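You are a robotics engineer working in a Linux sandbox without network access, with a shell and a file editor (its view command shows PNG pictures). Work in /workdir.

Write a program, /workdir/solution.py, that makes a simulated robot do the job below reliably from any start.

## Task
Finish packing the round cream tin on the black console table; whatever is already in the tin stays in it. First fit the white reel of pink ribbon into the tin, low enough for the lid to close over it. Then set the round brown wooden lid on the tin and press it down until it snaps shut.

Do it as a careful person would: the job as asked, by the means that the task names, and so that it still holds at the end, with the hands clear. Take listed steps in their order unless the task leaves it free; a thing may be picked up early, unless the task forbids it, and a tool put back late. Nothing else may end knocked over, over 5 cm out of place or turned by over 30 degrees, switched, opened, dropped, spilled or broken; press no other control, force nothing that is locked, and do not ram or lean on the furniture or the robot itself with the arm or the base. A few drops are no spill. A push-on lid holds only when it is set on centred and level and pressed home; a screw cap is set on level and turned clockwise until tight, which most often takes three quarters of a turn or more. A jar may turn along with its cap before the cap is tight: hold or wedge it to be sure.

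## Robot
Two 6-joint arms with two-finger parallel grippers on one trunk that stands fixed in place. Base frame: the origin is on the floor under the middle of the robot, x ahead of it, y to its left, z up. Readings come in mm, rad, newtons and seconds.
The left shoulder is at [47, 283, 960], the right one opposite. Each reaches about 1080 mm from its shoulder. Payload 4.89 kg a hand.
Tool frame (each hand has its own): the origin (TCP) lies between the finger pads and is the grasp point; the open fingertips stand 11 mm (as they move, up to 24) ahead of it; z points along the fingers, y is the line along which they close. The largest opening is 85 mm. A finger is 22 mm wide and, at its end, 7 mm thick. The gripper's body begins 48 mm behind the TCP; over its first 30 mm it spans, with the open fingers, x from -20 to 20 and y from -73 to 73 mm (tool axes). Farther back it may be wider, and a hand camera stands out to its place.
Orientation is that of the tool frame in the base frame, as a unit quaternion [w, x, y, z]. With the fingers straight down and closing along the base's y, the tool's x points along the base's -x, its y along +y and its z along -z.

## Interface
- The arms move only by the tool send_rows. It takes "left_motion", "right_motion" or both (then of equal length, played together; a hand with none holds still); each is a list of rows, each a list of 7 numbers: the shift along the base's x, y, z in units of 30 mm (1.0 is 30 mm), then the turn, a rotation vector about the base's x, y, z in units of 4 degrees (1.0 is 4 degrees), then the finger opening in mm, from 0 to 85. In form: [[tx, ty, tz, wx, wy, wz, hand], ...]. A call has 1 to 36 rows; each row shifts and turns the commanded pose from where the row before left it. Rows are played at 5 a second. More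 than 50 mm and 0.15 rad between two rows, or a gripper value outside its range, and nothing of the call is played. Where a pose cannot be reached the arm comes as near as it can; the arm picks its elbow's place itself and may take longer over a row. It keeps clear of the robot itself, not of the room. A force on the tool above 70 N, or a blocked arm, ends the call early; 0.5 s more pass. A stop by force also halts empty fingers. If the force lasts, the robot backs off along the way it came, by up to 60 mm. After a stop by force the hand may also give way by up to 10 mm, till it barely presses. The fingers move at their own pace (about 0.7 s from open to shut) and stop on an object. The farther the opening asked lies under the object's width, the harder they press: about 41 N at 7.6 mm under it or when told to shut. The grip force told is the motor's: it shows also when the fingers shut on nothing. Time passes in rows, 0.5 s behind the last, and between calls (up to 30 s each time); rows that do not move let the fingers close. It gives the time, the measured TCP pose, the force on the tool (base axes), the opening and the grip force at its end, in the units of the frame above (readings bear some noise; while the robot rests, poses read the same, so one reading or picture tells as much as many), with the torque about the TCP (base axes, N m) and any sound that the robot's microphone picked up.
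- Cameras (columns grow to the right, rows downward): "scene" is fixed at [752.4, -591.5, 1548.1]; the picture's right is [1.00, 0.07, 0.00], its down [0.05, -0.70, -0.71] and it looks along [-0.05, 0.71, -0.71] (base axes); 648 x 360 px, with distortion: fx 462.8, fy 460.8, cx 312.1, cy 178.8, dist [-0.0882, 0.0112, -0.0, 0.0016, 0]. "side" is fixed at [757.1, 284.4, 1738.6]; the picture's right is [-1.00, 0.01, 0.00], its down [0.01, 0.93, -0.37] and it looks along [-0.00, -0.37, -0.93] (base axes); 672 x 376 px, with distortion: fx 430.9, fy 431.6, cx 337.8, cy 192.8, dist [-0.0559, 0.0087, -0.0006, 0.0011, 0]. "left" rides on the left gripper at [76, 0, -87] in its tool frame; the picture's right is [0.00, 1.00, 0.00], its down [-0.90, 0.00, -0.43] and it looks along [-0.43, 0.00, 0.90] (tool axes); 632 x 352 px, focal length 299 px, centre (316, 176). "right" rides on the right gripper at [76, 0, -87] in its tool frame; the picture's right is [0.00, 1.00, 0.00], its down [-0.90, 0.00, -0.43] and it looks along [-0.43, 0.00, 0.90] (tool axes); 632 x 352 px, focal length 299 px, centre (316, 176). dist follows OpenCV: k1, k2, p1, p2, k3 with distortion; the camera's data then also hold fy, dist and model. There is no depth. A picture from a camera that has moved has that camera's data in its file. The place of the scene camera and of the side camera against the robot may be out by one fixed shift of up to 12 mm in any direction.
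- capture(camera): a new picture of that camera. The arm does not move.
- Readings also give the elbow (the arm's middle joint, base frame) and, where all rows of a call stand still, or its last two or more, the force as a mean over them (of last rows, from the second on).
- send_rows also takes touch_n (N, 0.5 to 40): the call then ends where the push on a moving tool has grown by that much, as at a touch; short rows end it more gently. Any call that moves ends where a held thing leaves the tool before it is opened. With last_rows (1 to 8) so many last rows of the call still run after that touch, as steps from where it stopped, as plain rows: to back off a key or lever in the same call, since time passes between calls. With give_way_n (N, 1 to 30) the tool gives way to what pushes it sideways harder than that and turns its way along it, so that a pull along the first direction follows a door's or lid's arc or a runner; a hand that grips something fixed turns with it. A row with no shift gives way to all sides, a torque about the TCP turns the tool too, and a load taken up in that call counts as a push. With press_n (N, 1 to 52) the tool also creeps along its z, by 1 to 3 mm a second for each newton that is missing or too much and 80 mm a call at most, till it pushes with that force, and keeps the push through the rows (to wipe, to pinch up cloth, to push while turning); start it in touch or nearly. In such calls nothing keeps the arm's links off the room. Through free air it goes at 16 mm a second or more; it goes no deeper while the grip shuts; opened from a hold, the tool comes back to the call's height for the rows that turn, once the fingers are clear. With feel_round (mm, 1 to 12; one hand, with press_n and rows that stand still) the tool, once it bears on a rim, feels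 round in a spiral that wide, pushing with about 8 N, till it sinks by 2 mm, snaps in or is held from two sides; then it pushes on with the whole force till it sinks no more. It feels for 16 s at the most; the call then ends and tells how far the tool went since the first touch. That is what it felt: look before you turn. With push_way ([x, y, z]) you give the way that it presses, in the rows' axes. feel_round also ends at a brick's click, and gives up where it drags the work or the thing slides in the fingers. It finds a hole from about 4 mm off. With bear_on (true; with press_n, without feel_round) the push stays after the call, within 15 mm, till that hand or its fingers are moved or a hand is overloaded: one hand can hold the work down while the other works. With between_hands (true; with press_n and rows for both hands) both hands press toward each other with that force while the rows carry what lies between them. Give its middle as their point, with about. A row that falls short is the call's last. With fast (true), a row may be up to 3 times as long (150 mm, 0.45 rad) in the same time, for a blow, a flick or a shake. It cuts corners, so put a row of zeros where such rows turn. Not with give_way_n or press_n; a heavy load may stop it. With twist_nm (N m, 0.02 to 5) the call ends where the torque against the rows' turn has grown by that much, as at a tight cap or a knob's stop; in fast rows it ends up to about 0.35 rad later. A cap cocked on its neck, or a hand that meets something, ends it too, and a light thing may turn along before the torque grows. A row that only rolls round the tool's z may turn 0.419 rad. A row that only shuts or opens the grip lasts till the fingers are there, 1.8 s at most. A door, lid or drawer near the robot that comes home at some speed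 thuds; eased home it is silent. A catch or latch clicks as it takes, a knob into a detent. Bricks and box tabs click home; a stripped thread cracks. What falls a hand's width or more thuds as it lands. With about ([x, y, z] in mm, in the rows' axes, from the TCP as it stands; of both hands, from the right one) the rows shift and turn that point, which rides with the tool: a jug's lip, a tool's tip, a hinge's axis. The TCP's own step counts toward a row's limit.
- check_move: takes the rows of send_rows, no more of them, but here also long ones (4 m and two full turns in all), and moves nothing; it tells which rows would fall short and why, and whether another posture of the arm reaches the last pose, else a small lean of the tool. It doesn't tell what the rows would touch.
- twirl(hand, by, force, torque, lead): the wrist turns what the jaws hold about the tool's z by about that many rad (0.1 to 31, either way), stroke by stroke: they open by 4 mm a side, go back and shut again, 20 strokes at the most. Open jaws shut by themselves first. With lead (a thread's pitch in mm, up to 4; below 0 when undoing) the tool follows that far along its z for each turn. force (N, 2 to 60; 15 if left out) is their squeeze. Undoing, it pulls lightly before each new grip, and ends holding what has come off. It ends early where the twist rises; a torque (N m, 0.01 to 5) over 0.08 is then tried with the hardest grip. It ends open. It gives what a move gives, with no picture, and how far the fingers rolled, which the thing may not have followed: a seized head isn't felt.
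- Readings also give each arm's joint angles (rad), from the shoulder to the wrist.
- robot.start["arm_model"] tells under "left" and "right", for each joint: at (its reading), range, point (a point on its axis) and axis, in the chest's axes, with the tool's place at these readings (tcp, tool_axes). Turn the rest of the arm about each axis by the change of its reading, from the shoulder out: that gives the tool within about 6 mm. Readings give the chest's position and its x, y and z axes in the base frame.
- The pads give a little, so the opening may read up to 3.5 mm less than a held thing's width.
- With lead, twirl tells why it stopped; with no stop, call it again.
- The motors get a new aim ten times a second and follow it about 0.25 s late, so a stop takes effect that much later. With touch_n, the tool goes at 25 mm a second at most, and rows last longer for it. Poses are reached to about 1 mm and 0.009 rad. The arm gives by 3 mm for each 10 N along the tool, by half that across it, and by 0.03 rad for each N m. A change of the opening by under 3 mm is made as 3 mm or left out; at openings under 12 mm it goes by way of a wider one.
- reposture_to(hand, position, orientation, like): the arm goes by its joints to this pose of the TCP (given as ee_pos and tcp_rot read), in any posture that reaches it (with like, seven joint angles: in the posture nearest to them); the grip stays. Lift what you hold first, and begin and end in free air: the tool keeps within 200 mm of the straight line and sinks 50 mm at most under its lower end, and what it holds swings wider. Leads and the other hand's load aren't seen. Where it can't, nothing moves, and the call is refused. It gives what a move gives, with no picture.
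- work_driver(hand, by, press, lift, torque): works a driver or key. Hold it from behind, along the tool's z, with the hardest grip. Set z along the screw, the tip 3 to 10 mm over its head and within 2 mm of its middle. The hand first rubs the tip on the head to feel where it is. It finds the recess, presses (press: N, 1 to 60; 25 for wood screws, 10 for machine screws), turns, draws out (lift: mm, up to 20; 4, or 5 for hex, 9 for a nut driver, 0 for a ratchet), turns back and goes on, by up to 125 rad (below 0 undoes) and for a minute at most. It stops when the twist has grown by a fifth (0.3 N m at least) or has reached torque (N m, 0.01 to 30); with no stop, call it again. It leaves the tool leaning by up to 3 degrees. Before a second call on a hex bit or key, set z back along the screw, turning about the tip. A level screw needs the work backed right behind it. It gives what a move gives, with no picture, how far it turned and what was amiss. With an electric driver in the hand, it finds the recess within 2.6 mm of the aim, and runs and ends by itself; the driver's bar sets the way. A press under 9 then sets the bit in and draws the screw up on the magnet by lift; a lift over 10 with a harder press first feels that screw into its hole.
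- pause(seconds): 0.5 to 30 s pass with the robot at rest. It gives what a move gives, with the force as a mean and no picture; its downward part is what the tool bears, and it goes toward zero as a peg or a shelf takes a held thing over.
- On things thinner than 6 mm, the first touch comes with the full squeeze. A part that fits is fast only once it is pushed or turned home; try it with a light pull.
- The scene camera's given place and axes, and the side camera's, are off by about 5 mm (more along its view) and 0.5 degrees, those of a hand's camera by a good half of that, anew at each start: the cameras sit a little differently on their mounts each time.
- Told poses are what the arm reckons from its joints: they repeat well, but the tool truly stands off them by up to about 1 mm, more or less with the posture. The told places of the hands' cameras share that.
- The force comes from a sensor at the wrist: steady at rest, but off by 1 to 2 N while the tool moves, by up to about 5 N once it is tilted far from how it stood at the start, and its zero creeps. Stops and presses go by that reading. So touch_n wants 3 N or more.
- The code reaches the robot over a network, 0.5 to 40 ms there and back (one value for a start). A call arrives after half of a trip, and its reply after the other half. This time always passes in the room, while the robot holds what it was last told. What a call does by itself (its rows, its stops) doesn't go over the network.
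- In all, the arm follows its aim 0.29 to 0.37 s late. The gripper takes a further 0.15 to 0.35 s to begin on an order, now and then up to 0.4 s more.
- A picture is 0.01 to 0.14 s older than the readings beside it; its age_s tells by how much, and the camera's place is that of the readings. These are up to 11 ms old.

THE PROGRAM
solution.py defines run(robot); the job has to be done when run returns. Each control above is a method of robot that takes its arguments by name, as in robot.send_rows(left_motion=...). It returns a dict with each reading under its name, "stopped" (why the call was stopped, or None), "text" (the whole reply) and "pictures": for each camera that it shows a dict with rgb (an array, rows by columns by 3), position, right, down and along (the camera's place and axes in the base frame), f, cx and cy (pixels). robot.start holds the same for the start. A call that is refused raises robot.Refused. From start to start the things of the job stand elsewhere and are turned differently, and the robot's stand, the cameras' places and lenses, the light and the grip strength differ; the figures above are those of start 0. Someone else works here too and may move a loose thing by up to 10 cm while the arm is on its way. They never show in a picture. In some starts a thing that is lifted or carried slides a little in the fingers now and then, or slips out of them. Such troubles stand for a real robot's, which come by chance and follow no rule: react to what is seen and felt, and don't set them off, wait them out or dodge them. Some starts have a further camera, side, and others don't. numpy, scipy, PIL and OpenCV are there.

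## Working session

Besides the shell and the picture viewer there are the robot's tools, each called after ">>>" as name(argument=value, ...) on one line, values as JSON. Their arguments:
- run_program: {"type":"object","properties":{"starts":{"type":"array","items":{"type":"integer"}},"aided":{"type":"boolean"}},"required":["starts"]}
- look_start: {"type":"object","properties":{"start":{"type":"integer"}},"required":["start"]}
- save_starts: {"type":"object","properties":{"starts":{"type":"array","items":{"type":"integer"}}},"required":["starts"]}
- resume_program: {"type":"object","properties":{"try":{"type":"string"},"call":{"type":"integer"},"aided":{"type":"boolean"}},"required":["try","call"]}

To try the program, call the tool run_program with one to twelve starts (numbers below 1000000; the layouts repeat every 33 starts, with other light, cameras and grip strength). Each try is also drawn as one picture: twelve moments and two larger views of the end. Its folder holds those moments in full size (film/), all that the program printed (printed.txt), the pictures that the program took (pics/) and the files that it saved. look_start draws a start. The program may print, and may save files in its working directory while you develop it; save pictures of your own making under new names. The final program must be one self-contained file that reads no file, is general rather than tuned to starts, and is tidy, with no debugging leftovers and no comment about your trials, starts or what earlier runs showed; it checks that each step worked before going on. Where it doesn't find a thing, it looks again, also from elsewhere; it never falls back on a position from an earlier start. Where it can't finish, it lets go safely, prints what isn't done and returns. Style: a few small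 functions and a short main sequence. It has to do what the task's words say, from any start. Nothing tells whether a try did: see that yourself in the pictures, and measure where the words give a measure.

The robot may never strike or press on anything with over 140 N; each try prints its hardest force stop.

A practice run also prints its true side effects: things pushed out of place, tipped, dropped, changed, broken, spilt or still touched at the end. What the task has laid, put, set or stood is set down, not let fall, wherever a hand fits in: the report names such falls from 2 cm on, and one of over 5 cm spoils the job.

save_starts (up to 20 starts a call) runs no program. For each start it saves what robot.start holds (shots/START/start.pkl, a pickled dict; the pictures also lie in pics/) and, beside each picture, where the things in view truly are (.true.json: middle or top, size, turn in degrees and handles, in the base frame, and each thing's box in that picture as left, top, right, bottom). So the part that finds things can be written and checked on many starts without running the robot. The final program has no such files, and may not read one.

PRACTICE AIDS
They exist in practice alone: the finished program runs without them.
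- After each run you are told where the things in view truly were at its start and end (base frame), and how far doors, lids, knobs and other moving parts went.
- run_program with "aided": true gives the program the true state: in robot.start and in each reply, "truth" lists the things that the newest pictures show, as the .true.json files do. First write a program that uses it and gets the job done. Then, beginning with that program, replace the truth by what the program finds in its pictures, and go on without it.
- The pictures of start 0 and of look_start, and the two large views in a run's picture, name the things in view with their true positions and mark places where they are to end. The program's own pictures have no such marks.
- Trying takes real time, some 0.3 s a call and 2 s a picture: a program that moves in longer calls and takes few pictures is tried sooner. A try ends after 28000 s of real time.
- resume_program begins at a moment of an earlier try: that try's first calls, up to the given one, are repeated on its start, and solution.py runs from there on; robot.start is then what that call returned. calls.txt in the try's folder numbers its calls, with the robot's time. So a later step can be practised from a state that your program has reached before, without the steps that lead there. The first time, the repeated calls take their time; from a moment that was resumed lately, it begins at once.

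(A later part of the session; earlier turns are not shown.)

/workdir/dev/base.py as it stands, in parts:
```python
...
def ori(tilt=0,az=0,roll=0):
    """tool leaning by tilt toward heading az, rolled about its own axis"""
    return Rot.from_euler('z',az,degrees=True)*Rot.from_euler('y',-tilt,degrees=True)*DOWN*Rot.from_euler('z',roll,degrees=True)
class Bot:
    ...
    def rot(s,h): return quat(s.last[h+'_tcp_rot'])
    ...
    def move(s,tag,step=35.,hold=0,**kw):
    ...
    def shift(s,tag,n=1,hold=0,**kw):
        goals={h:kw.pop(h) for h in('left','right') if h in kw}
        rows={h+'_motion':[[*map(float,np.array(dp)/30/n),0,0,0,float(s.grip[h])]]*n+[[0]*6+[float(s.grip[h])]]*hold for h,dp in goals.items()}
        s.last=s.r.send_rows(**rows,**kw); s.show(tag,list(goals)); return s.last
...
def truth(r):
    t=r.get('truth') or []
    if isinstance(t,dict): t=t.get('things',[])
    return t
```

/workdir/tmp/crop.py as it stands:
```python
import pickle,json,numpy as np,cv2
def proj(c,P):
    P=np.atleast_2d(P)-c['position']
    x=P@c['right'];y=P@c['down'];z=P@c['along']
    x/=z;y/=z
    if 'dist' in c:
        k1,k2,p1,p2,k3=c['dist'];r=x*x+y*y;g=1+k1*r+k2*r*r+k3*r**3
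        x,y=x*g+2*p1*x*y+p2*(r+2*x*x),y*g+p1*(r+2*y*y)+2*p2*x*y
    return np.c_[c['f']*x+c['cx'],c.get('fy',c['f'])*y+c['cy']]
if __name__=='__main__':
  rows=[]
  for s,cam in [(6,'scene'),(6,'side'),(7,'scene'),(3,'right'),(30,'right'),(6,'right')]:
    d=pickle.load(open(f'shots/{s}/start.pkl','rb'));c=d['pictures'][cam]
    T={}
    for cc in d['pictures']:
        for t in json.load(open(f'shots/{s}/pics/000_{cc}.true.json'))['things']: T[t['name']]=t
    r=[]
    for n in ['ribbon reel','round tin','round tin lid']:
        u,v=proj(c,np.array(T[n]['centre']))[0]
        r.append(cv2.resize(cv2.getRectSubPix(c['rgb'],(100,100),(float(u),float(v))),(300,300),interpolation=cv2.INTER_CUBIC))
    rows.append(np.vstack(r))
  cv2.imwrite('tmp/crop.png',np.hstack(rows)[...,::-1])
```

```bash
cd /workdir; ls runs/003_start3 runs/003_start3/pics; cut -c1-260 runs/003_start3/printed.txt | grep -v "truth s"; cat runs/003_start3/calls.txt | cut -c1-200
```

```text
runs/003_start3:
calls.txt
cap01_left.pkl
cap02_right.pkl
cap03_scene.pkl
cap04_side.pkl
cap05_left.pkl
cap06_left.pkl
cap07_left.pkl
cap08_left.pkl
cap09_left.pkl
cap10_scene.pkl
cap11_side.pkl
cap12_left.pkl
cap13_scene.pkl
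cap14_side.pkl
cap15_left.pkl
cap16_side.pkl
cap17_left.pkl
cap18_scene.pkl
cap19_side.pkl
film
film.png
pics
printed.txt
solution.py

runs/003_start3/pics:
000_left.json
000_left.png
000_right.json
000_right.png
000_scene.json
000_scene.png
000_side.json
000_side.png
002_left.json
002_left.png
003_right.json
003_right.png
004_scene.json
004_scene.png
005_side.json
005_side.png
007_left.json
007_left.png
009_left.json
009_left.png
011_left.json
011_left.png
014_left.json
014_left.png
016_left.json
016_left.png
017_scene.json
017_scene.png
018_side.json
018_side.png
022_left.json
022_left.png
023_scene.json
023_scene.png
024_side.json
024_side.png
027_left.json
027_left.png
028_side.json
028_side.png
030_left.json
030_left.png
031_scene.json
031_scene.png
032_side.json
032_side.png
dict_keys(['stopped', 'text', 'time_s', 'left_ee_pos', 'left_tcp_rot', 'left_force', 'left_ft_torque', 'left_grip_width', 'left_grasp_force', 'left_joint angles', 'left_elbow', 'right_ee_pos', 'right_tcp_rot', 'right_force', 'right_ft_torque', 'right_grip_widt
[{'name': 'ribbon reel', 'centre': [811.0, 231.0, 758.0], 'size': [77.0, 77.0, 26.0], 'yaw': 76.0, 'tilt': 0, 'foot_top_z': [745.0, 771.0]}, {'name': 'round tin', 'centre': [847.0, 47.0, 790.0], 'size': [108.0, 108.0, 90.0], 'yaw': -65.0, 'tilt': 0, 'foot_top_
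[over] t=2.7 stopped=None
     left [811.1, 230.7, 899.8] [-0.002  0.    -1.   ] F [-0.8, 0.0, 0.6] T [-0.02, -0.13, -0.02] w 85.0 0.0
     right [880.1, -219.1, 879.8] [-0.002  0.    -1.   ] F [-0.4, -0.1, 0.2] T [0.01, -0.08, 0.01] w 85.0 0.0
     | left joints allow a turn about the tool's z of: [3.142, -2.967]
     | right joints allow a turn about the tool's z of: [2.967, -3.142]
dict_keys(['stopped', 'text', 'time_s', 'left_ee_pos', 'left_tcp_rot', 'left_force', 'left_ft_torque', 'left_grip_width', 'left_grasp_force', 'left_joint angles', 'left_elbow', 'right_ee_pos', 'right_tcp_rot', 'right_force', 'right_ft_torque', 'right_grip_widt
time_s: 2.7
left_ee_pos: [811.1, 230.7, 899.8]
left_tcp_rot: [-0.001, 0.001, 1.0, 0.0]
left_force: [-0.8, 0.0, 0.6]
left_ft_torque: [-0.02, -0.13, -0.02]
left_grip_width: 85.0
left_grasp_force: 0.0
left_joint angles: [0.073, 0.759, 0.0, 1.14, 1.895, 1.571, 0.072]
left_elbow: [351.1, 392.0, 1268.0]
right_ee_pos: [880.1, -219.1, 879.8]
right_tcp_rot: [-0.001, 0.0, 1.0, 0.0]
right_force: [-0.4, -0.1, 0.2]
right_ft_torque: [0.01, -0.08, 0.01]
right_grip_width: 85.0
right_grasp_force: 0.0
right_joint angles: [0.08, 0.969, 0.0, 0.805, 1.772, 1.571, 0.082]
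right_elbow: [409.0, -384.9, 1201.0]
left joints allow a turn about the tool's z of: [3.142, -2.967]
right joints allow a turn about the tool's z of: [2.967, -3.142]
chest position: [-0.1, -0.2, 960.2]
chest axes: [[1.0, 0.0, 0.0], [0.0, 1.0, 0.0], [0.0, 0.0, 1.0]]
     truth left {'name': 'ribbon reel', 'centre': [811.0, 231.0, 758.0], 'size': [77.0, 77.0, 26.0], 'yaw': 76.0, 'tilt': 0, 'foot_top_z': [745.0, 771.0]}
     truth left {'name': 'round tin', 'centre': [847.0, 47.0, 790.0], 'size': [108.0, 108.0, 90.0], 'yaw': -65.0, 'tilt': 0, 'foot_top_z': [745.0, 835.0]}
     truth left {'name': 'round tin lid', 'centre': [880.0, -220.0, 757.0], 'size': [119.0, 116.0, 25.0], 'yaw': 0.0, 'tilt': 0, 'foot_top_z': [745.0, 770.0]}
     truth left {'name': 'ribbon reel', 'centre': [847.0, 47.0, 762.0], 'size': [77.0, 77.0, 26.0], 'yaw': -65.0, 'tilt': 0, 'foot_top_z': [749.0, 775.0]}
     truth right {'name': 'ribbon reel', 'centre': [811.0, 231.0, 758.0], 'size': [77.0, 77.0, 26.0], 'yaw': 76.0, 'tilt': 0, 'foot_top_z': [745.0, 771.0]}
     truth right {'name': 'round tin', 'centre': [847.0, 47.0, 790.0], 'size': [108.0, 108.0, 90.0], 'yaw': -65.0, 'tilt': 0, 'foot_top_z': [745.0, 835.0]}
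     truth right {'name': 'round tin lid', 'centre': [880.0, -220.0, 757.0], 'size': [119.0, 116.0, 25.0], 'yaw': 0.0, 'tilt': 0, 'foot_top_z': [745.0, 770.0]}
     truth right {'name': 'ribbon reel', 'centre': [847.0, 47.0, 762.0], 'size': [77.0, 77.0, 26.0], 'yaw': -65.0, 'tilt': 0, 'foot_top_z': [749.0, 775.0]}
[pre] t=4.1 stopped=None
     left [811.4, 230.7, 800.6] [-0.002  0.    -1.   ] F [-0.2, -0.3, 0.5] T [0.02, -0.06, 0.0] w 85.0 0.1
     | left joints allow a turn about the tool's z of: [3.142, -2.967]
     truth left {'name': 'ribbon reel', 'centre': [832.0, 171.0, 758.0], 'size': [77.0, 77.0, 26.0], 'yaw': 74.0, 'tilt': 0, 'foot_top_z': [745.0, 771.0]}
     truth left {'name': 'round tin', 'centre': [847.0, 47.0, 790.0], 'size': [108.0, 108.0, 90.0], 'yaw': -65.0, 'tilt': 0, 'foot_top_z': [745.0, 835.0]}
     truth left {'name': 'round tin lid', 'centre': [880.0, -220.0, 757.0], 'size': [119.0, 116.0, 25.0], 'yaw': 0.0, 'tilt': 0, 'foot_top_z': [745.0, 770.0]}
     truth left {'name': 'ribbon reel', 'centre': [847.0, 47.0, 762.0], 'size': [77.0, 77.0, 26.0], 'yaw': -65.0, 'tilt': 0, 'foot_top_z': [749.0, 775.0]}
[down] t=6.1 stopped=stopped in row 6 (left hand): the force on the tool changed by as much as was asked; the commanded pose now lies on the row's line, as far along as the tool got
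     left [810.9, 230.9, 781.2] [-0.    -0.008 -1.   ] F [-0.1, -0.1, 1.4] T [-0.01, -0.06, 0.01] w 85.0 0.1
     | left joints allow a turn about the tool's z of: [3.142, -2.967]
     | stopped in row 6 (left hand): the force on the tool changed by as much as was asked; the commanded pose now lies on the row's line, as far along as the tool got
     truth left {'name': 'ribbon reel', 'centre': [835.0, 161.0, 758.0], 'size': [77.0, 77.0, 26.0], 'yaw': 74.0, 'tilt': 0, 'foot_top_z': [745.0, 771.0]}
     truth left {'name': 'round tin', 'centre': [847.0, 47.0, 790.0], 'size': [108.0, 108.0, 90.0], 'yaw': -65.0, 'tilt': 0, 'foot_top_z': [745.0, 835.0]}
     truth left {'name': 'round tin lid', 'centre': [880.0, -220.0, 757.0], 'size': [119.0, 116.0, 25.0], 'yaw': 0.0, 'tilt': 0, 'foot_top_z': [745.0, 770.0]}
     truth left {'name': 'ribbon reel', 'centre': [847.0, 47.0, 762.0], 'size': [77.0, 77.0, 26.0], 'yaw': -65.0, 'tilt': 0, 'foot_top_z': [749.0, 775.0]}
[grip] t=7.6 stopped=None
     left [811.3, 230.6, 785.9] [ 0.01  -0.008 -1.   ] F [1.2, -1.6, 9.4] T [-0.37, -0.1, -0.02] w 69.8 2.9
     | left joints allow a turn about the tool's z of: [3.142, -2.967]
     truth left {'name': 'ribbon reel', 'centre': [836.0, 170.0, 758.0], 'size': [77.0, 77.0, 26.0], 'yaw': 74.0, 'tilt': 1, 'foot_top_z': [745.0, 772.0]}
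     truth left {'name': 'round tin', 'centre': [847.0, 47.0, 790.0], 'size': [108.0, 108.0, 90.0], 'yaw': -65.0, 'tilt': 0, 'foot_top_z': [745.0, 835.0]}
     truth left {'name': 'round tin lid', 'centre': [880.0, -220.0, 757.0], 'size': [119.0, 116.0, 25.0], 'yaw': 0.0, 'tilt': 0, 'foot_top_z': [745.0, 770.0]}
     truth left {'name': 'ribbon reel', 'centre': [847.0, 47.0, 762.0], 'size': [77.0, 77.0, 26.0], 'yaw': -65.0, 'tilt': 0, 'foot_top_z': [749.0, 775.0]}
[up] t=9.4 stopped=None
     left [809.9, 232.0, 880.1] [-0.006  0.008 -1.   ] F [-0.4, -0.7, -0.1] T [0.07, -0.07, 0.02] w 68.2 0.1
     | left joints allow a turn about the tool's z of: [3.142, -2.967]
     truth left {'name': 'ribbon reel', 'centre': [836.0, 170.0, 758.0], 'size': [77.0, 77.0, 26.0], 'yaw': 74.0, 'tilt': 0, 'foot_top_z': [745.0, 771.0]}
     truth left {'name': 'round tin', 'centre': [847.0, 47.0, 790.0], 'size': [108.0, 108.0, 90.0], 'yaw': -65.0, 'tilt': 0, 'foot_top_z': [745.0, 835.0]}
     truth left {'name': 'round tin lid', 'centre': [880.0, -220.0, 757.0], 'size': [119.0, 116.0, 25.0], 'yaw': 0.0, 'tilt': 0, 'foot_top_z': [745.0, 770.0]}
     truth left {'name': 'ribbon reel', 'centre': [847.0, 47.0, 762.0], 'size': [77.0, 77.0, 26.0], 'yaw': -65.0, 'tilt': 0, 'foot_top_z': [749.0, 775.0]}
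[overtin] t=11.9 stopped=None
     left [847.3, 47.4, 884.3] [-0.004  0.    -1.   ] F [-0.3, 0.4, 0.3] T [-0.08, -0.05, 0.02] w 68.2 0.0
     | left joints allow a turn about the tool's z of: [3.316, -2.618]
     truth left {'name': 'ribbon reel', 'centre': [836.0, 170.0, 758.0], 'size': [77.0, 77.0, 26.0], 'yaw': 74.0, 'tilt': 0, 'foot_top_z': [745.0, 771.0]}
     truth left {'name': 'round tin', 'centre': [847.0, 47.0, 790.0], 'size': [108.0, 108.0, 90.0], 'yaw': -65.0, 'tilt': 0, 'foot_top_z': [745.0, 835.0]}
     truth left {'name': 'round tin lid', 'centre': [880.0, -220.0, 757.0], 'size': [119.0, 116.0, 25.0], 'yaw': 0.0, 'tilt': 0, 'foot_top_z': [745.0, 770.0]}
     truth left {'name': 'ribbon reel', 'centre': [847.0, 47.0, 762.0], 'size': [77.0, 77.0, 26.0], 'yaw': -65.0, 'tilt': 0, 'foot_top_z': [749.0, 775.0]}
[in] t=16.7 stopped=stopped in row 21 (left hand): the force on the tool changed by as much as was asked; the commanded pose now lies on the row's line, as far along as the tool got
     left [847.0, 46.8, 813.3] [ 0.004  0.    -1.   ] F [0.2, -0.3, 1.8] T [0.05, 0.01, 0.01] w 67.9 0.0
     | left joints allow a turn about the tool's z of: [3.316, -2.618]
     | stopped in row 21 (left hand): the force on the tool changed by as much as was asked; the commanded pose now lies on the row's line, as far along as the tool got
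[still] t=18.2 stopped=None
     left [847.0, 46.8, 813.4] [ 0.006 -0.002 -1.   ] F [-0.2, -0.2, 1.2] T [-0.01, -0.02, 0.01] w 68.2 0.0
     | left joints allow a turn about the tool's z of: [3.316, -2.618]
     truth left {'name': 'ribbon reel', 'centre': [836.0, 170.0, 758.0], 'size': [77.0, 77.0, 26.0], 'yaw': 74.0, 'tilt': 0, 'foot_top_z': [745.0, 771.0]}
     truth left {'name': 'round tin', 'centre': [847.0, 48.0, 790.0], 'size': [108.0, 108.0, 90.0], 'yaw': -65.0, 'tilt': 0, 'foot_top_z': [745.0, 835.0]}
     truth left {'name': 'ribbon reel', 'centre': [847.0, 48.0, 762.0], 'size': [77.0, 77.0, 26.0], 'yaw': -65.0, 'tilt': 0, 'foot_top_z': [749.0, 775.0]}
     truth left {'name': 'round tin lid', 'centre': [880.0, -220.0, 757.0], 'size': [119.0, 116.0, 25.0], 'yaw': 0.0, 'tilt': 0, 'foot_top_z': [745.0, 770.0]}
[open] t=23.9 stopped=None
     left [847.0, 46.8, 813.3] [ 0.004  0.    -1.   ] F [-0.1, 0.1, 0.6] T [0.0, -0.01, 0.01] w 68.6 0.1
     | left joints allow a turn about the tool's z of: [3.316, -2.618]
     truth left {'name': 'ribbon reel', 'centre': [836.0, 170.0, 758.0], 'size': [77.0, 77.0, 26.0], 'yaw': 74.0, 'tilt': 0, 'foot_top_z': [745.0, 771.0]}
     truth left {'name': 'round tin', 'centre': [847.0, 48.0, 790.0], 'size': [108.0, 108.0, 90.0], 'yaw': -65.0, 'tilt': 0, 'foot_top_z': [745.0, 835.0]}
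     truth left {'name': 'ribbon reel', 'centre': [847.0, 48.0, 762.0], 'size': [77.0, 77.0, 26.0], 'yaw': -65.0, 'tilt': 0, 'foot_top_z': [749.0, 775.0]}
     truth left {'name': 'round tin lid', 'centre': [880.0, -220.0, 757.0], 'size': [119.0, 116.0, 25.0], 'yaw': 0.0, 'tilt': 0, 'foot_top_z': [745.0, 770.0]}
[out] t=26.4 stopped=None
     left [847.6, 47.5, 902.7] [ 0.006 -0.002 -1.   ] F [0.1, -0.4, -0.9] T [0.04, 0.0, -0.02] w 68.6 0.1
     | left joints allow a turn about the tool's z of: [3.316, -2.618]
     truth left {'name': 'ribbon reel', 'centre': [836.0, 170.0, 758.0], 'size': [77.0, 77.0, 26.0], 'yaw': 74.0, 'tilt': 0, 'foot_top_z': [745.0, 771.0]}
     truth left {'name': 'round tin', 'centre': [848.0, 48.0, 880.0], 'size': [108.0, 108.0, 90.0], 'yaw': -65.0, 'tilt': 0, 'foot_top_z': [834.0, 925.0]}
     truth left {'name': 'ribbon reel', 'centre': [848.0, 48.0, 852.0], 'size': [77.0, 77.0, 26.0], 'yaw': -65.0, 'tilt': 0, 'foot_top_z': [838.0, 865.0]}
     truth left {'name': 'round tin lid', 'centre': [880.0, -220.0, 757.0], 'size': [119.0, 116.0, 25.0], 'yaw': 0.0, 'tilt': 0, 'foot_top_z': [745.0, 770.0]}
1 2.7 s send_rows
2 2.7 s capture
3 2.8 s capture
4 2.8 s capture
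5 2.8 s capture
6 4.1 s send_rows
7 4.1 s capture
8 6.1 s send_rows
9 6.1 s capture
10 7.6 s send_rows
11 7.6 s capture
12 9.4 s send_rows
13 9.5 s capture
14 11.9 s send_rows
15 11.9 s capture
16 12.0 s capture
17 12.0 s capture
18 16.7 s send_rows
19 18.2 s send_rows
20 18.2 s capture
21 18.2 s capture
22 18.2 s capture
23 23.9 s send_rows
24 23.9 s capture
25 24.0 s capture
26 26.4 s send_rows
27 26.5 s capture
28 26.5 s capture
29 26.6 s capture
```

View /workdir/runs/003_start3/film.png

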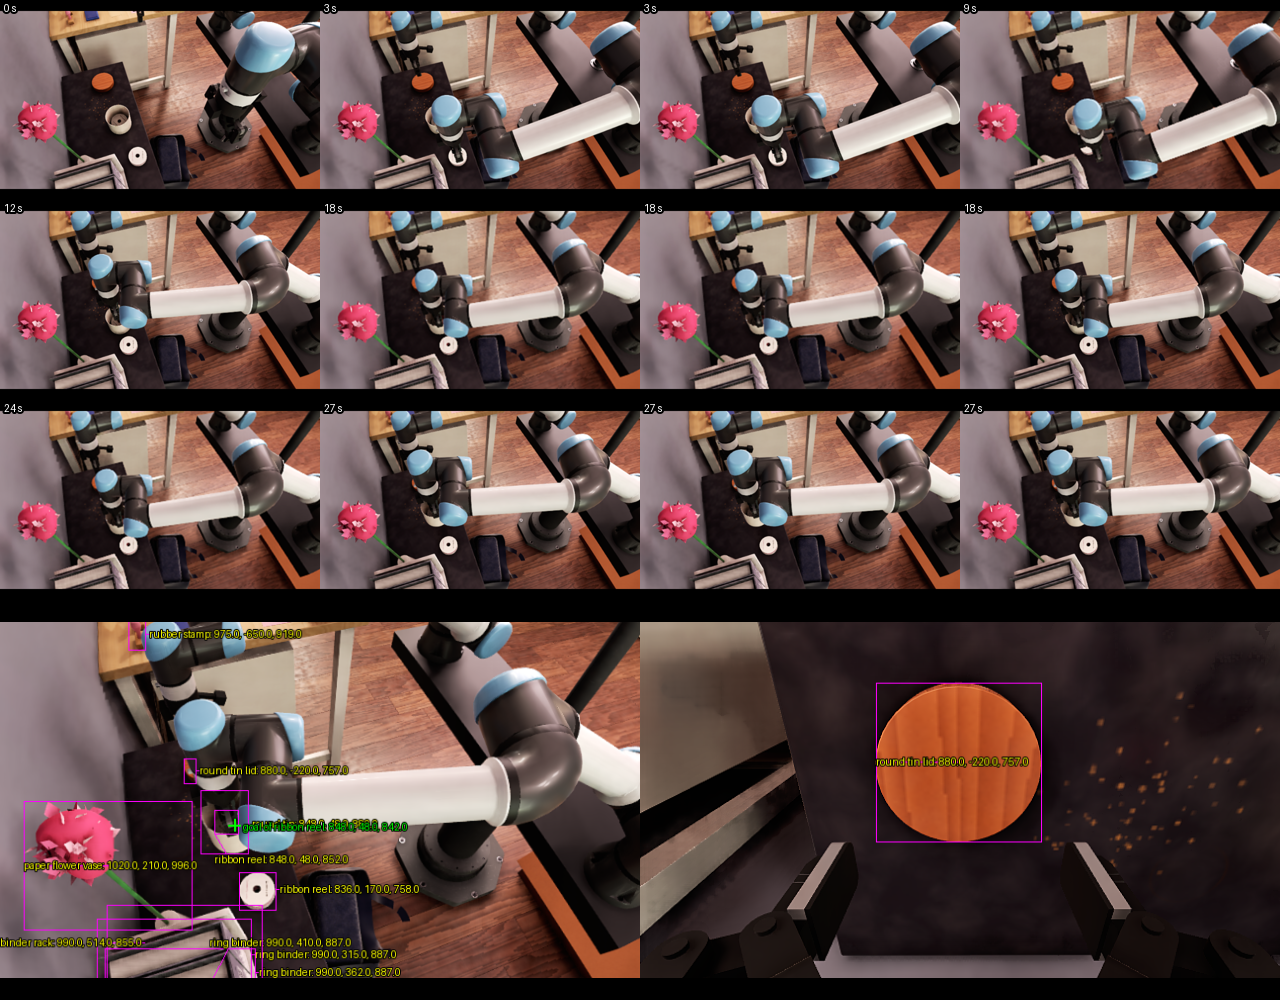

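```bash
cd /workdir; cat > tmp/mont.py <<'E'
import sys,cv2,numpy as np
out=sys.argv[1];cols=int(sys.argv[2]);fs=sys.argv[3:]
ims=[]
for f in fs:
    im=cv2.imread(f);im=cv2.resize(im,(632,352)) if im.shape[:2]!=(352,632) else im
    cv2.putText(im,'/'.join(f.split('/')[-3::2])[-28:],(4,14),0,0.5,(0,255,0),1);ims.append(im)
while len(ims)%cols: ims.append(np.zeros_like(ims[0]))
cv2.imwrite(out,np.vstack([np.hstack(ims[i:i+cols]) for i in range(0,len(ims),cols)]))
E
P=runs/003_start3/pics; python3 tmp/mont.py tmp/m.png 3 $P/002_left.png $P/003_right.png $P/005_side.png $P/007_left.png $P/016_left.png $P/018_side.png $P/022_left.png $P/024_side.png $P/032_side.png
```

```text
(no output)
```

View /workdir/tmp/m.png

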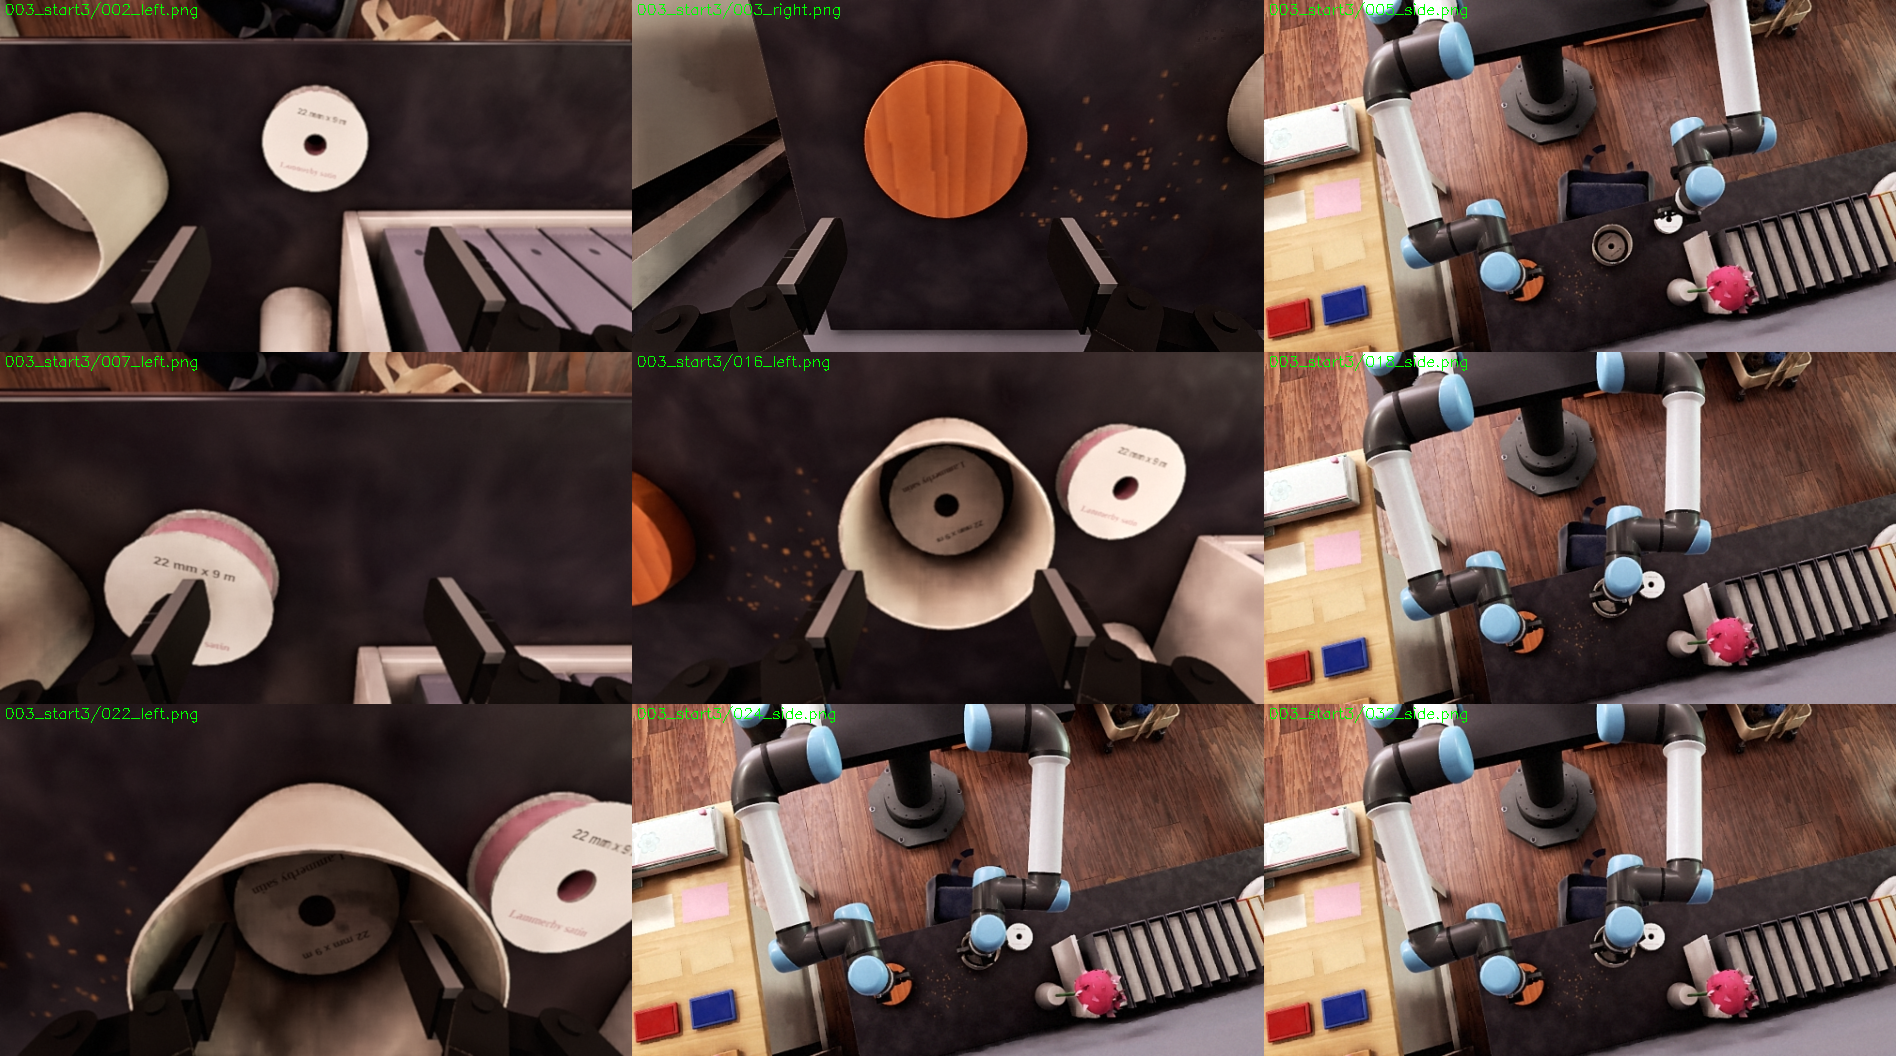

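```bash
cd /workdir; cat > tmp/hand.py <<'E'
import pickle,json,numpy as np,cv2,sys
sys.path.insert(0,'tmp')
from crop import proj
out=[]
for s,h in [(4,'left'),(8,'left'),(10,'left'),(31,'left'),(24,'right'),(6,'right'),(27,'left'),(25,'left')]:
    d=pickle.load(open(f'shots/{s}/start.pkl','rb'));c=d['pictures']['scene']
    p=np.array(d[h+'_ee_pos'])
    u,v=proj(c,p+[0,0,90])[0]
    im=cv2.resize(cv2.getRectSubPix(c['rgb'],(160,200),(float(u),float(v))),(480,600),interpolation=cv2.INTER_CUBIC)
    im=(255*(im/255.)**0.5).astype(np.uint8)
    for P in [[0,0,0],[-76,0,87],[40,0,87],[60,0,87],[80,0,87],[40,0,137],[60,0,137],[80,0,137]]:
        q=(proj(c,p+P)[0]-[u,v])*3+[240,300]
        cv2.circle(im,tuple(int(x) for x in q),3,(0,255,0),-1)
    out.append(im)
cv2.imwrite('tmp/m.png',np.vstack([np.hstack(out[:4]),np.hstack(out[4:])])[...,::-1])
E
python3 tmp/hand.py
```

```text
(no output)
```

View /workdir/tmp/m.png

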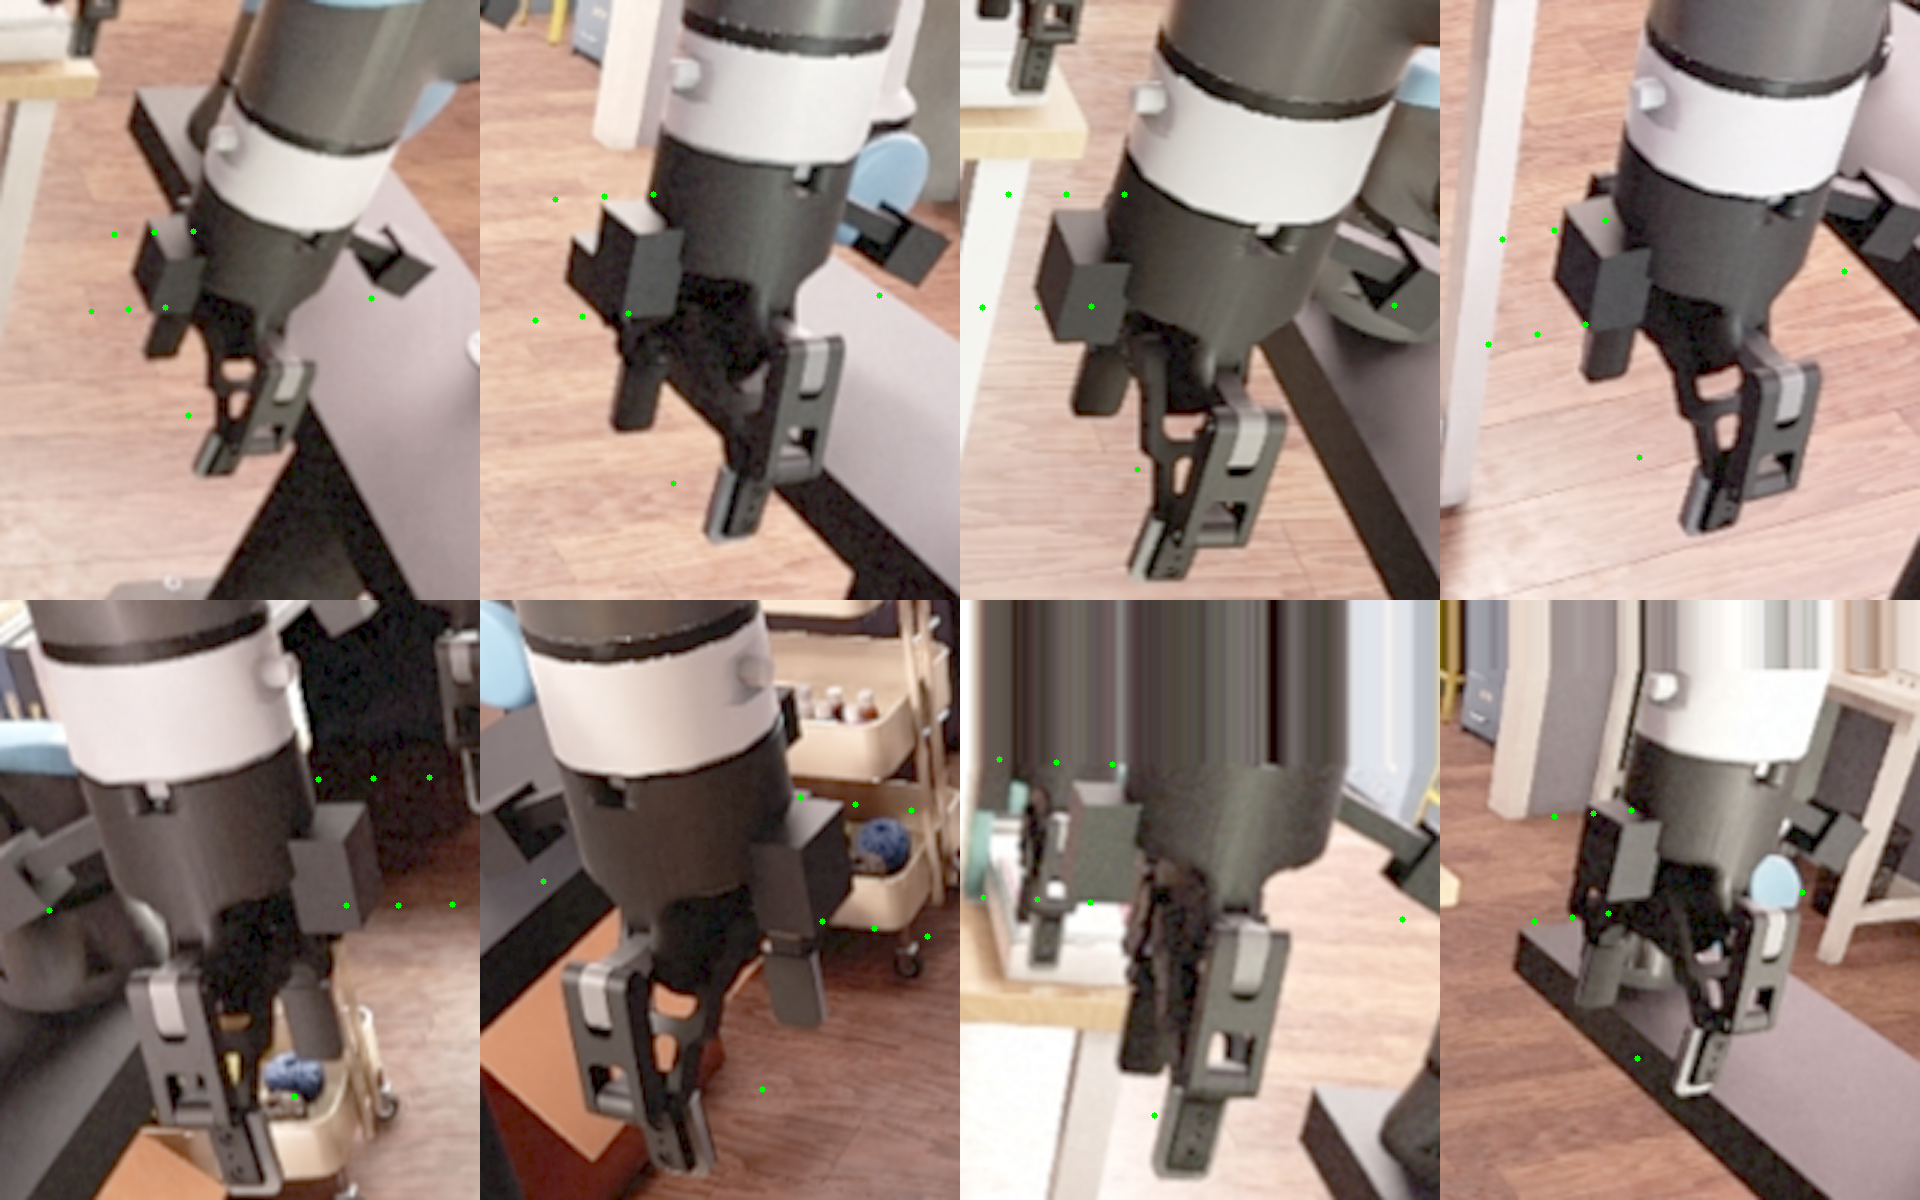

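```bash
cd /workdir; cat >> dev/base.py <<'E'
def get(r,name,low=None):
    ts=[t for t in truth(r) if t['name']==name]
    if name=='ribbon reel' and len(ts)>0:
        ts=[t for t in ts if abs(t['centre'][2]-762)>1.5] or ts
    return np.array(ts[0]['centre']) if ts else None
def tshow(r):
    print('        T:',[(t['name'][-4:],t['centre'],t.get('tilt'),t.get('yaw')) for t in truth(r) if 'tin' in t['name'] or 'reel' in t['name']])
_show=Bot.show
def show(s,tag,hands=('left','right')):
    L=s.last
    print(f"[{tag}] t={L['time_s']}")
    for h in hands: print('    ',h,L[h+'_ee_pos'],np.round(s.rot(h).apply([0,0,1]),3),'F',L[h+'_force'],'T',L[h+'_ft_torque'],'w',L[h+'_grip_width'],L[h+'_grasp_force'])
    known=('time_s','left_','right_','chest','left joints allow','right joints allow')
    for l in L['text'].split('\n'):
        if l.strip() and not l.startswith(known): print('     |',l)
    tshow(L)
Bot.show=show
def snap(s,cam):
    r=s.r.capture(camera=cam); s.n+=1; tshow(r); return r
Bot.snap=snap
E
cat > dev/e2.py <<'E'
def run(robot):
    b=Bot(robot)
    reel=get(robot.start,'ribbon reel')[:2];tin=get(robot.start,'round tin')[:2];lid=np.array([880,-220.])
    b.move('over',left=([*tin,900],ori(),85))
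    tin=get(b.snap('left'),'round tin')[:2]
    for w in (85,82,79,76):
        b.move('pre',left=([*tin,852],ori(),w),hold=3)
        b.move(f'in{w}',step=3,left=([*tin,800],ori(),None),touch_n=3)
        b.shift('up',left=[0,0,35],n=4)
    b.move('up',left=([*tin,900],ori(),85))
    b.move('over',left=([*reel,900],ori(),85))
    for k in range(3):
        b.move('pre',left=([*reel,810],ori(),85))
        new=get(b.snap('left'),'ribbon reel')[:2]
        if np.linalg.norm(new-reel)<2: break
        reel=new
    b.move('down',step=5,left=([*reel,771+6],ori(),85),touch_n=5)
    b.move('grip',left=(None,None,68))
    b.move('up',left=([*reel,885],ori(),None),hold=3)
    b.move('overtin',left=([*tin,885],ori(),None),hold=3)
    b.snap('left')
    b.move('in',step=4,left=([*tin,805],ori(),None),touch_n=3)
    b.shift('up',left=[0,0,2],hold=3)
    b.move('open',left=(None,None,80))
    b.shift('out',left=[0,0,80],n=9)
    b.snap('left')
    # lid
    b.move('back',left=([780,60,950],ori(),85),right=([*lid,900],ori(),85))
    lid=get(b.snap('right'),'round tin lid')[:2]
    t,psi=35,62
    def poses(c,z,gap):
        out={}
        for h,s in(('left',1),('right',-1)):
            R=ori(t,-s*psi); u=np.array([np.cos(np.radians(psi)),-s*np.sin(np.radians(psi)),0])
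            back=np.sqrt(58**2-42.5**2)+11*np.sin(np.radians(t))+11*np.cos(np.radians(t))
            out[h]=(np.array([*c,z])-u*back+[0,s*gap,0],R,85)
        return out
    zg=745+3+11*np.cos(np.radians(t))+11*np.sin(np.radians(t))
    b.move('hover',**poses(lid,900,12))
    b.snap('left');b.snap('right');b.snap('side')
    b.move('pre',**poses(lid,zg+30,12),step=15)
    b.move('low',**poses(lid,zg,12),step=5,touch_n=5)
    b.snap('left');b.snap('right');b.snap('scene')
    b.move('near',**poses(lid,zg,2),step=3,hold=3)
    for k in range(3):
        b.shift('squeeze',left=[0,-1.5,0],right=[0,1.5,0],hold=3)
    b.snap('left')
E
cat dev/base.py dev/e2.py > solution.py
```

```text
(no output)
```

>>> run_program(starts=[3], aided=true)

```text
start 3: the program ran to its end; ended at 62 s after 48 calls; force stops 0; side effects: round tin lid is still touched; picture: runs/004_start3/film.png
truly, at the start (base frame, mm): ribbon reel middle [811.0, 231.0, 758.0], turned 76.0 degrees; round tin middle [847.0, 47.0, 790.0], turned -65.0 degrees; round tin lid middle [880.0, -220.0, 757.0], turned 0.0 degrees; kraft gift tag middle [705.0, -660.0, 881.0], turned -86.0 degrees; card blank middle [555.0, -660.0, 880.0], turned -93.0 degrees
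truly, at the end (base frame, mm): ribbon reel middle [848.0, 48.0, 788.0], turned 72.0 degrees; round tin middle [847.0, 47.0, 790.0], turned -65.0 degrees; round tin lid middle [880.0, -220.0, 758.0], turned 0.0 degrees; ribbon reel middle [847.0, 47.0, 762.0], turned -65.0 degrees; ink pad middle [845.0, -670.0, 887.0], turned -90.0 degrees; rubber stamp middle [975.0, -650.0, 919.0], turned -90.0 degrees; kraft gift tag middle [705.0, -660.0, 881.0], turned -86.0 degrees
truly, parts that move: near console drawer slides from 0 (shut) to 240 (open) mm: 0 at the start, 0 to 0 on the way, 0 at the end
), (' tin', [847.0, 47.0, 790.0], 0, -65.0), (' lid', [880.0, -220.0, 757.0], 0, 0.0), ('reel', [847.0, 47.0, 762.0], 0, -65.0)]
        T: [('reel', [848.0, 48.0, 788.0], 0, 72.0), (' tin', [847.0, 47.0, 790.0], 0, -65.0), (' lid', [880.0, -220.0, 757.0], 0, 0.0), ('reel', [847.0, 47.0, 762.0], 0, -65.0)]
        T: [('reel', [848.0, 48.0, 788.0], 0, 72.0), (' tin', [847.0, 47.0, 790.0], 0, -65.0), (' lid', [880.0, -220.0, 757.0], 0, 0.0), ('reel', [847.0, 47.0, 762.0], 0, -65.0)]
        T: [('reel', [848.0, 48.0, 788.0], 0, 72.0), (' tin', [847.0, 47.0, 790.0], 0, -65.0), (' lid', [880.0, -220.0, 757.0], 0, 0.0), ('reel', [847.0, 47.0, 762.0], 0, -65.0)]
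[near] t=57.6
     left [854.1, -169.5, 763.2] [ 0.272 -0.506 -0.818] F [-0.7, 0.1, 1.6] T [0.1, -0.07, 0.03] w 85.0 0.1
     right [854.1, -270.1, 763.2] [ 0.27   0.503 -0.821] F [-0.9, 0.6, -1.6] T [0.07, -0.2, -0.07] w 85.0 0.0
        T: [('reel', [848.0, 48.0, 788.0], 0, 72.0), (' tin', [847.0, 47.0, 790.0], 0, -65.0), (' lid', [880.0, -220.0, 757.0], 0, 0.0), ('reel', [847.0, 47.0, 762.0], 0, -65.0)]
[squeeze] t=59.0
     left [854.5, -170.8, 763.1] [ 0.272 -0.506 -0.818] F [-0.7, 0.1, 1.6] T [0.11, -0.07, 0.03] w 85.0 0.0
     right [854.3, -269.1, 763.1] [ 0.268  0.504 -0.821] F [-0.6, 0.6, -1.4] T [0.04, -0.15, -0.04] w 85.0 0.1
        T: [('reel', [848.0, 48.0, 788.0], 0, 72.0), (' tin', [847.0, 47.0, 790.0], 0, -65.0), (' lid', [880.0, -220.0, 757.0], 0, 0.0), ('reel', [847.0, 47.0, 762.0], 0, -65.0)]
[squeeze] t=60.5
     left [854.1, -172.4, 763.0] [ 0.272 -0.506 -0.818] F [-1.1, 0.5, 1.9] T [0.13, -0.09, 0.09] w 85.0 0.0
     right [854.0, -267.1, 763.2] [ 0.27   0.503 -0.821] F [-0.6, -0.1, -1.5] T [0.09, -0.2, -0.06] w 85.0 0.5
        T: [('reel', [848.0, 48.0, 788.0], 0, 72.0), (' tin', [847.0, 47.0, 790.0], 0, -65.0), (' lid', [880.0, -219.0, 757.0], 0, 0.0), ('reel', [847.0, 47.0, 762.0], 0, -65.0)]
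[squeeze] t=62.0
     left [854.5, -173.1, 763.2] [ 0.271 -0.505 -0.82 ] F [-2.2, 3.2, 1.9] T [0.08, -0.13, 0.09] w 85.4 0.0
     right [854.2, -266.8, 763.4] [ 0.272  0.502 -0.821] F [0.0, -2.4, -1.7] T [0.08, -0.19, -0.19] w 85.0 0.1
        T: [('reel', [848.0, 48.0, 788.0], 0, 72.0), (' tin', [847.0, 47.0, 790.0], 0, -65.0), (' lid', [880.0, -220.0, 758.0], 0, 0.0), ('reel', [847.0, 47.0, 762.0], 0, -65.0)]
        T: [('reel', [848.0, 48.0, 788.0], 0, 72.0), (' tin', [847.0, 47.0, 790.0], 0, -65.0), (' lid', [880.0, -220.0, 758.0], 0, 0.0), ('reel', [847.0, 47.0, 762.0], 0, -65.0)]
```

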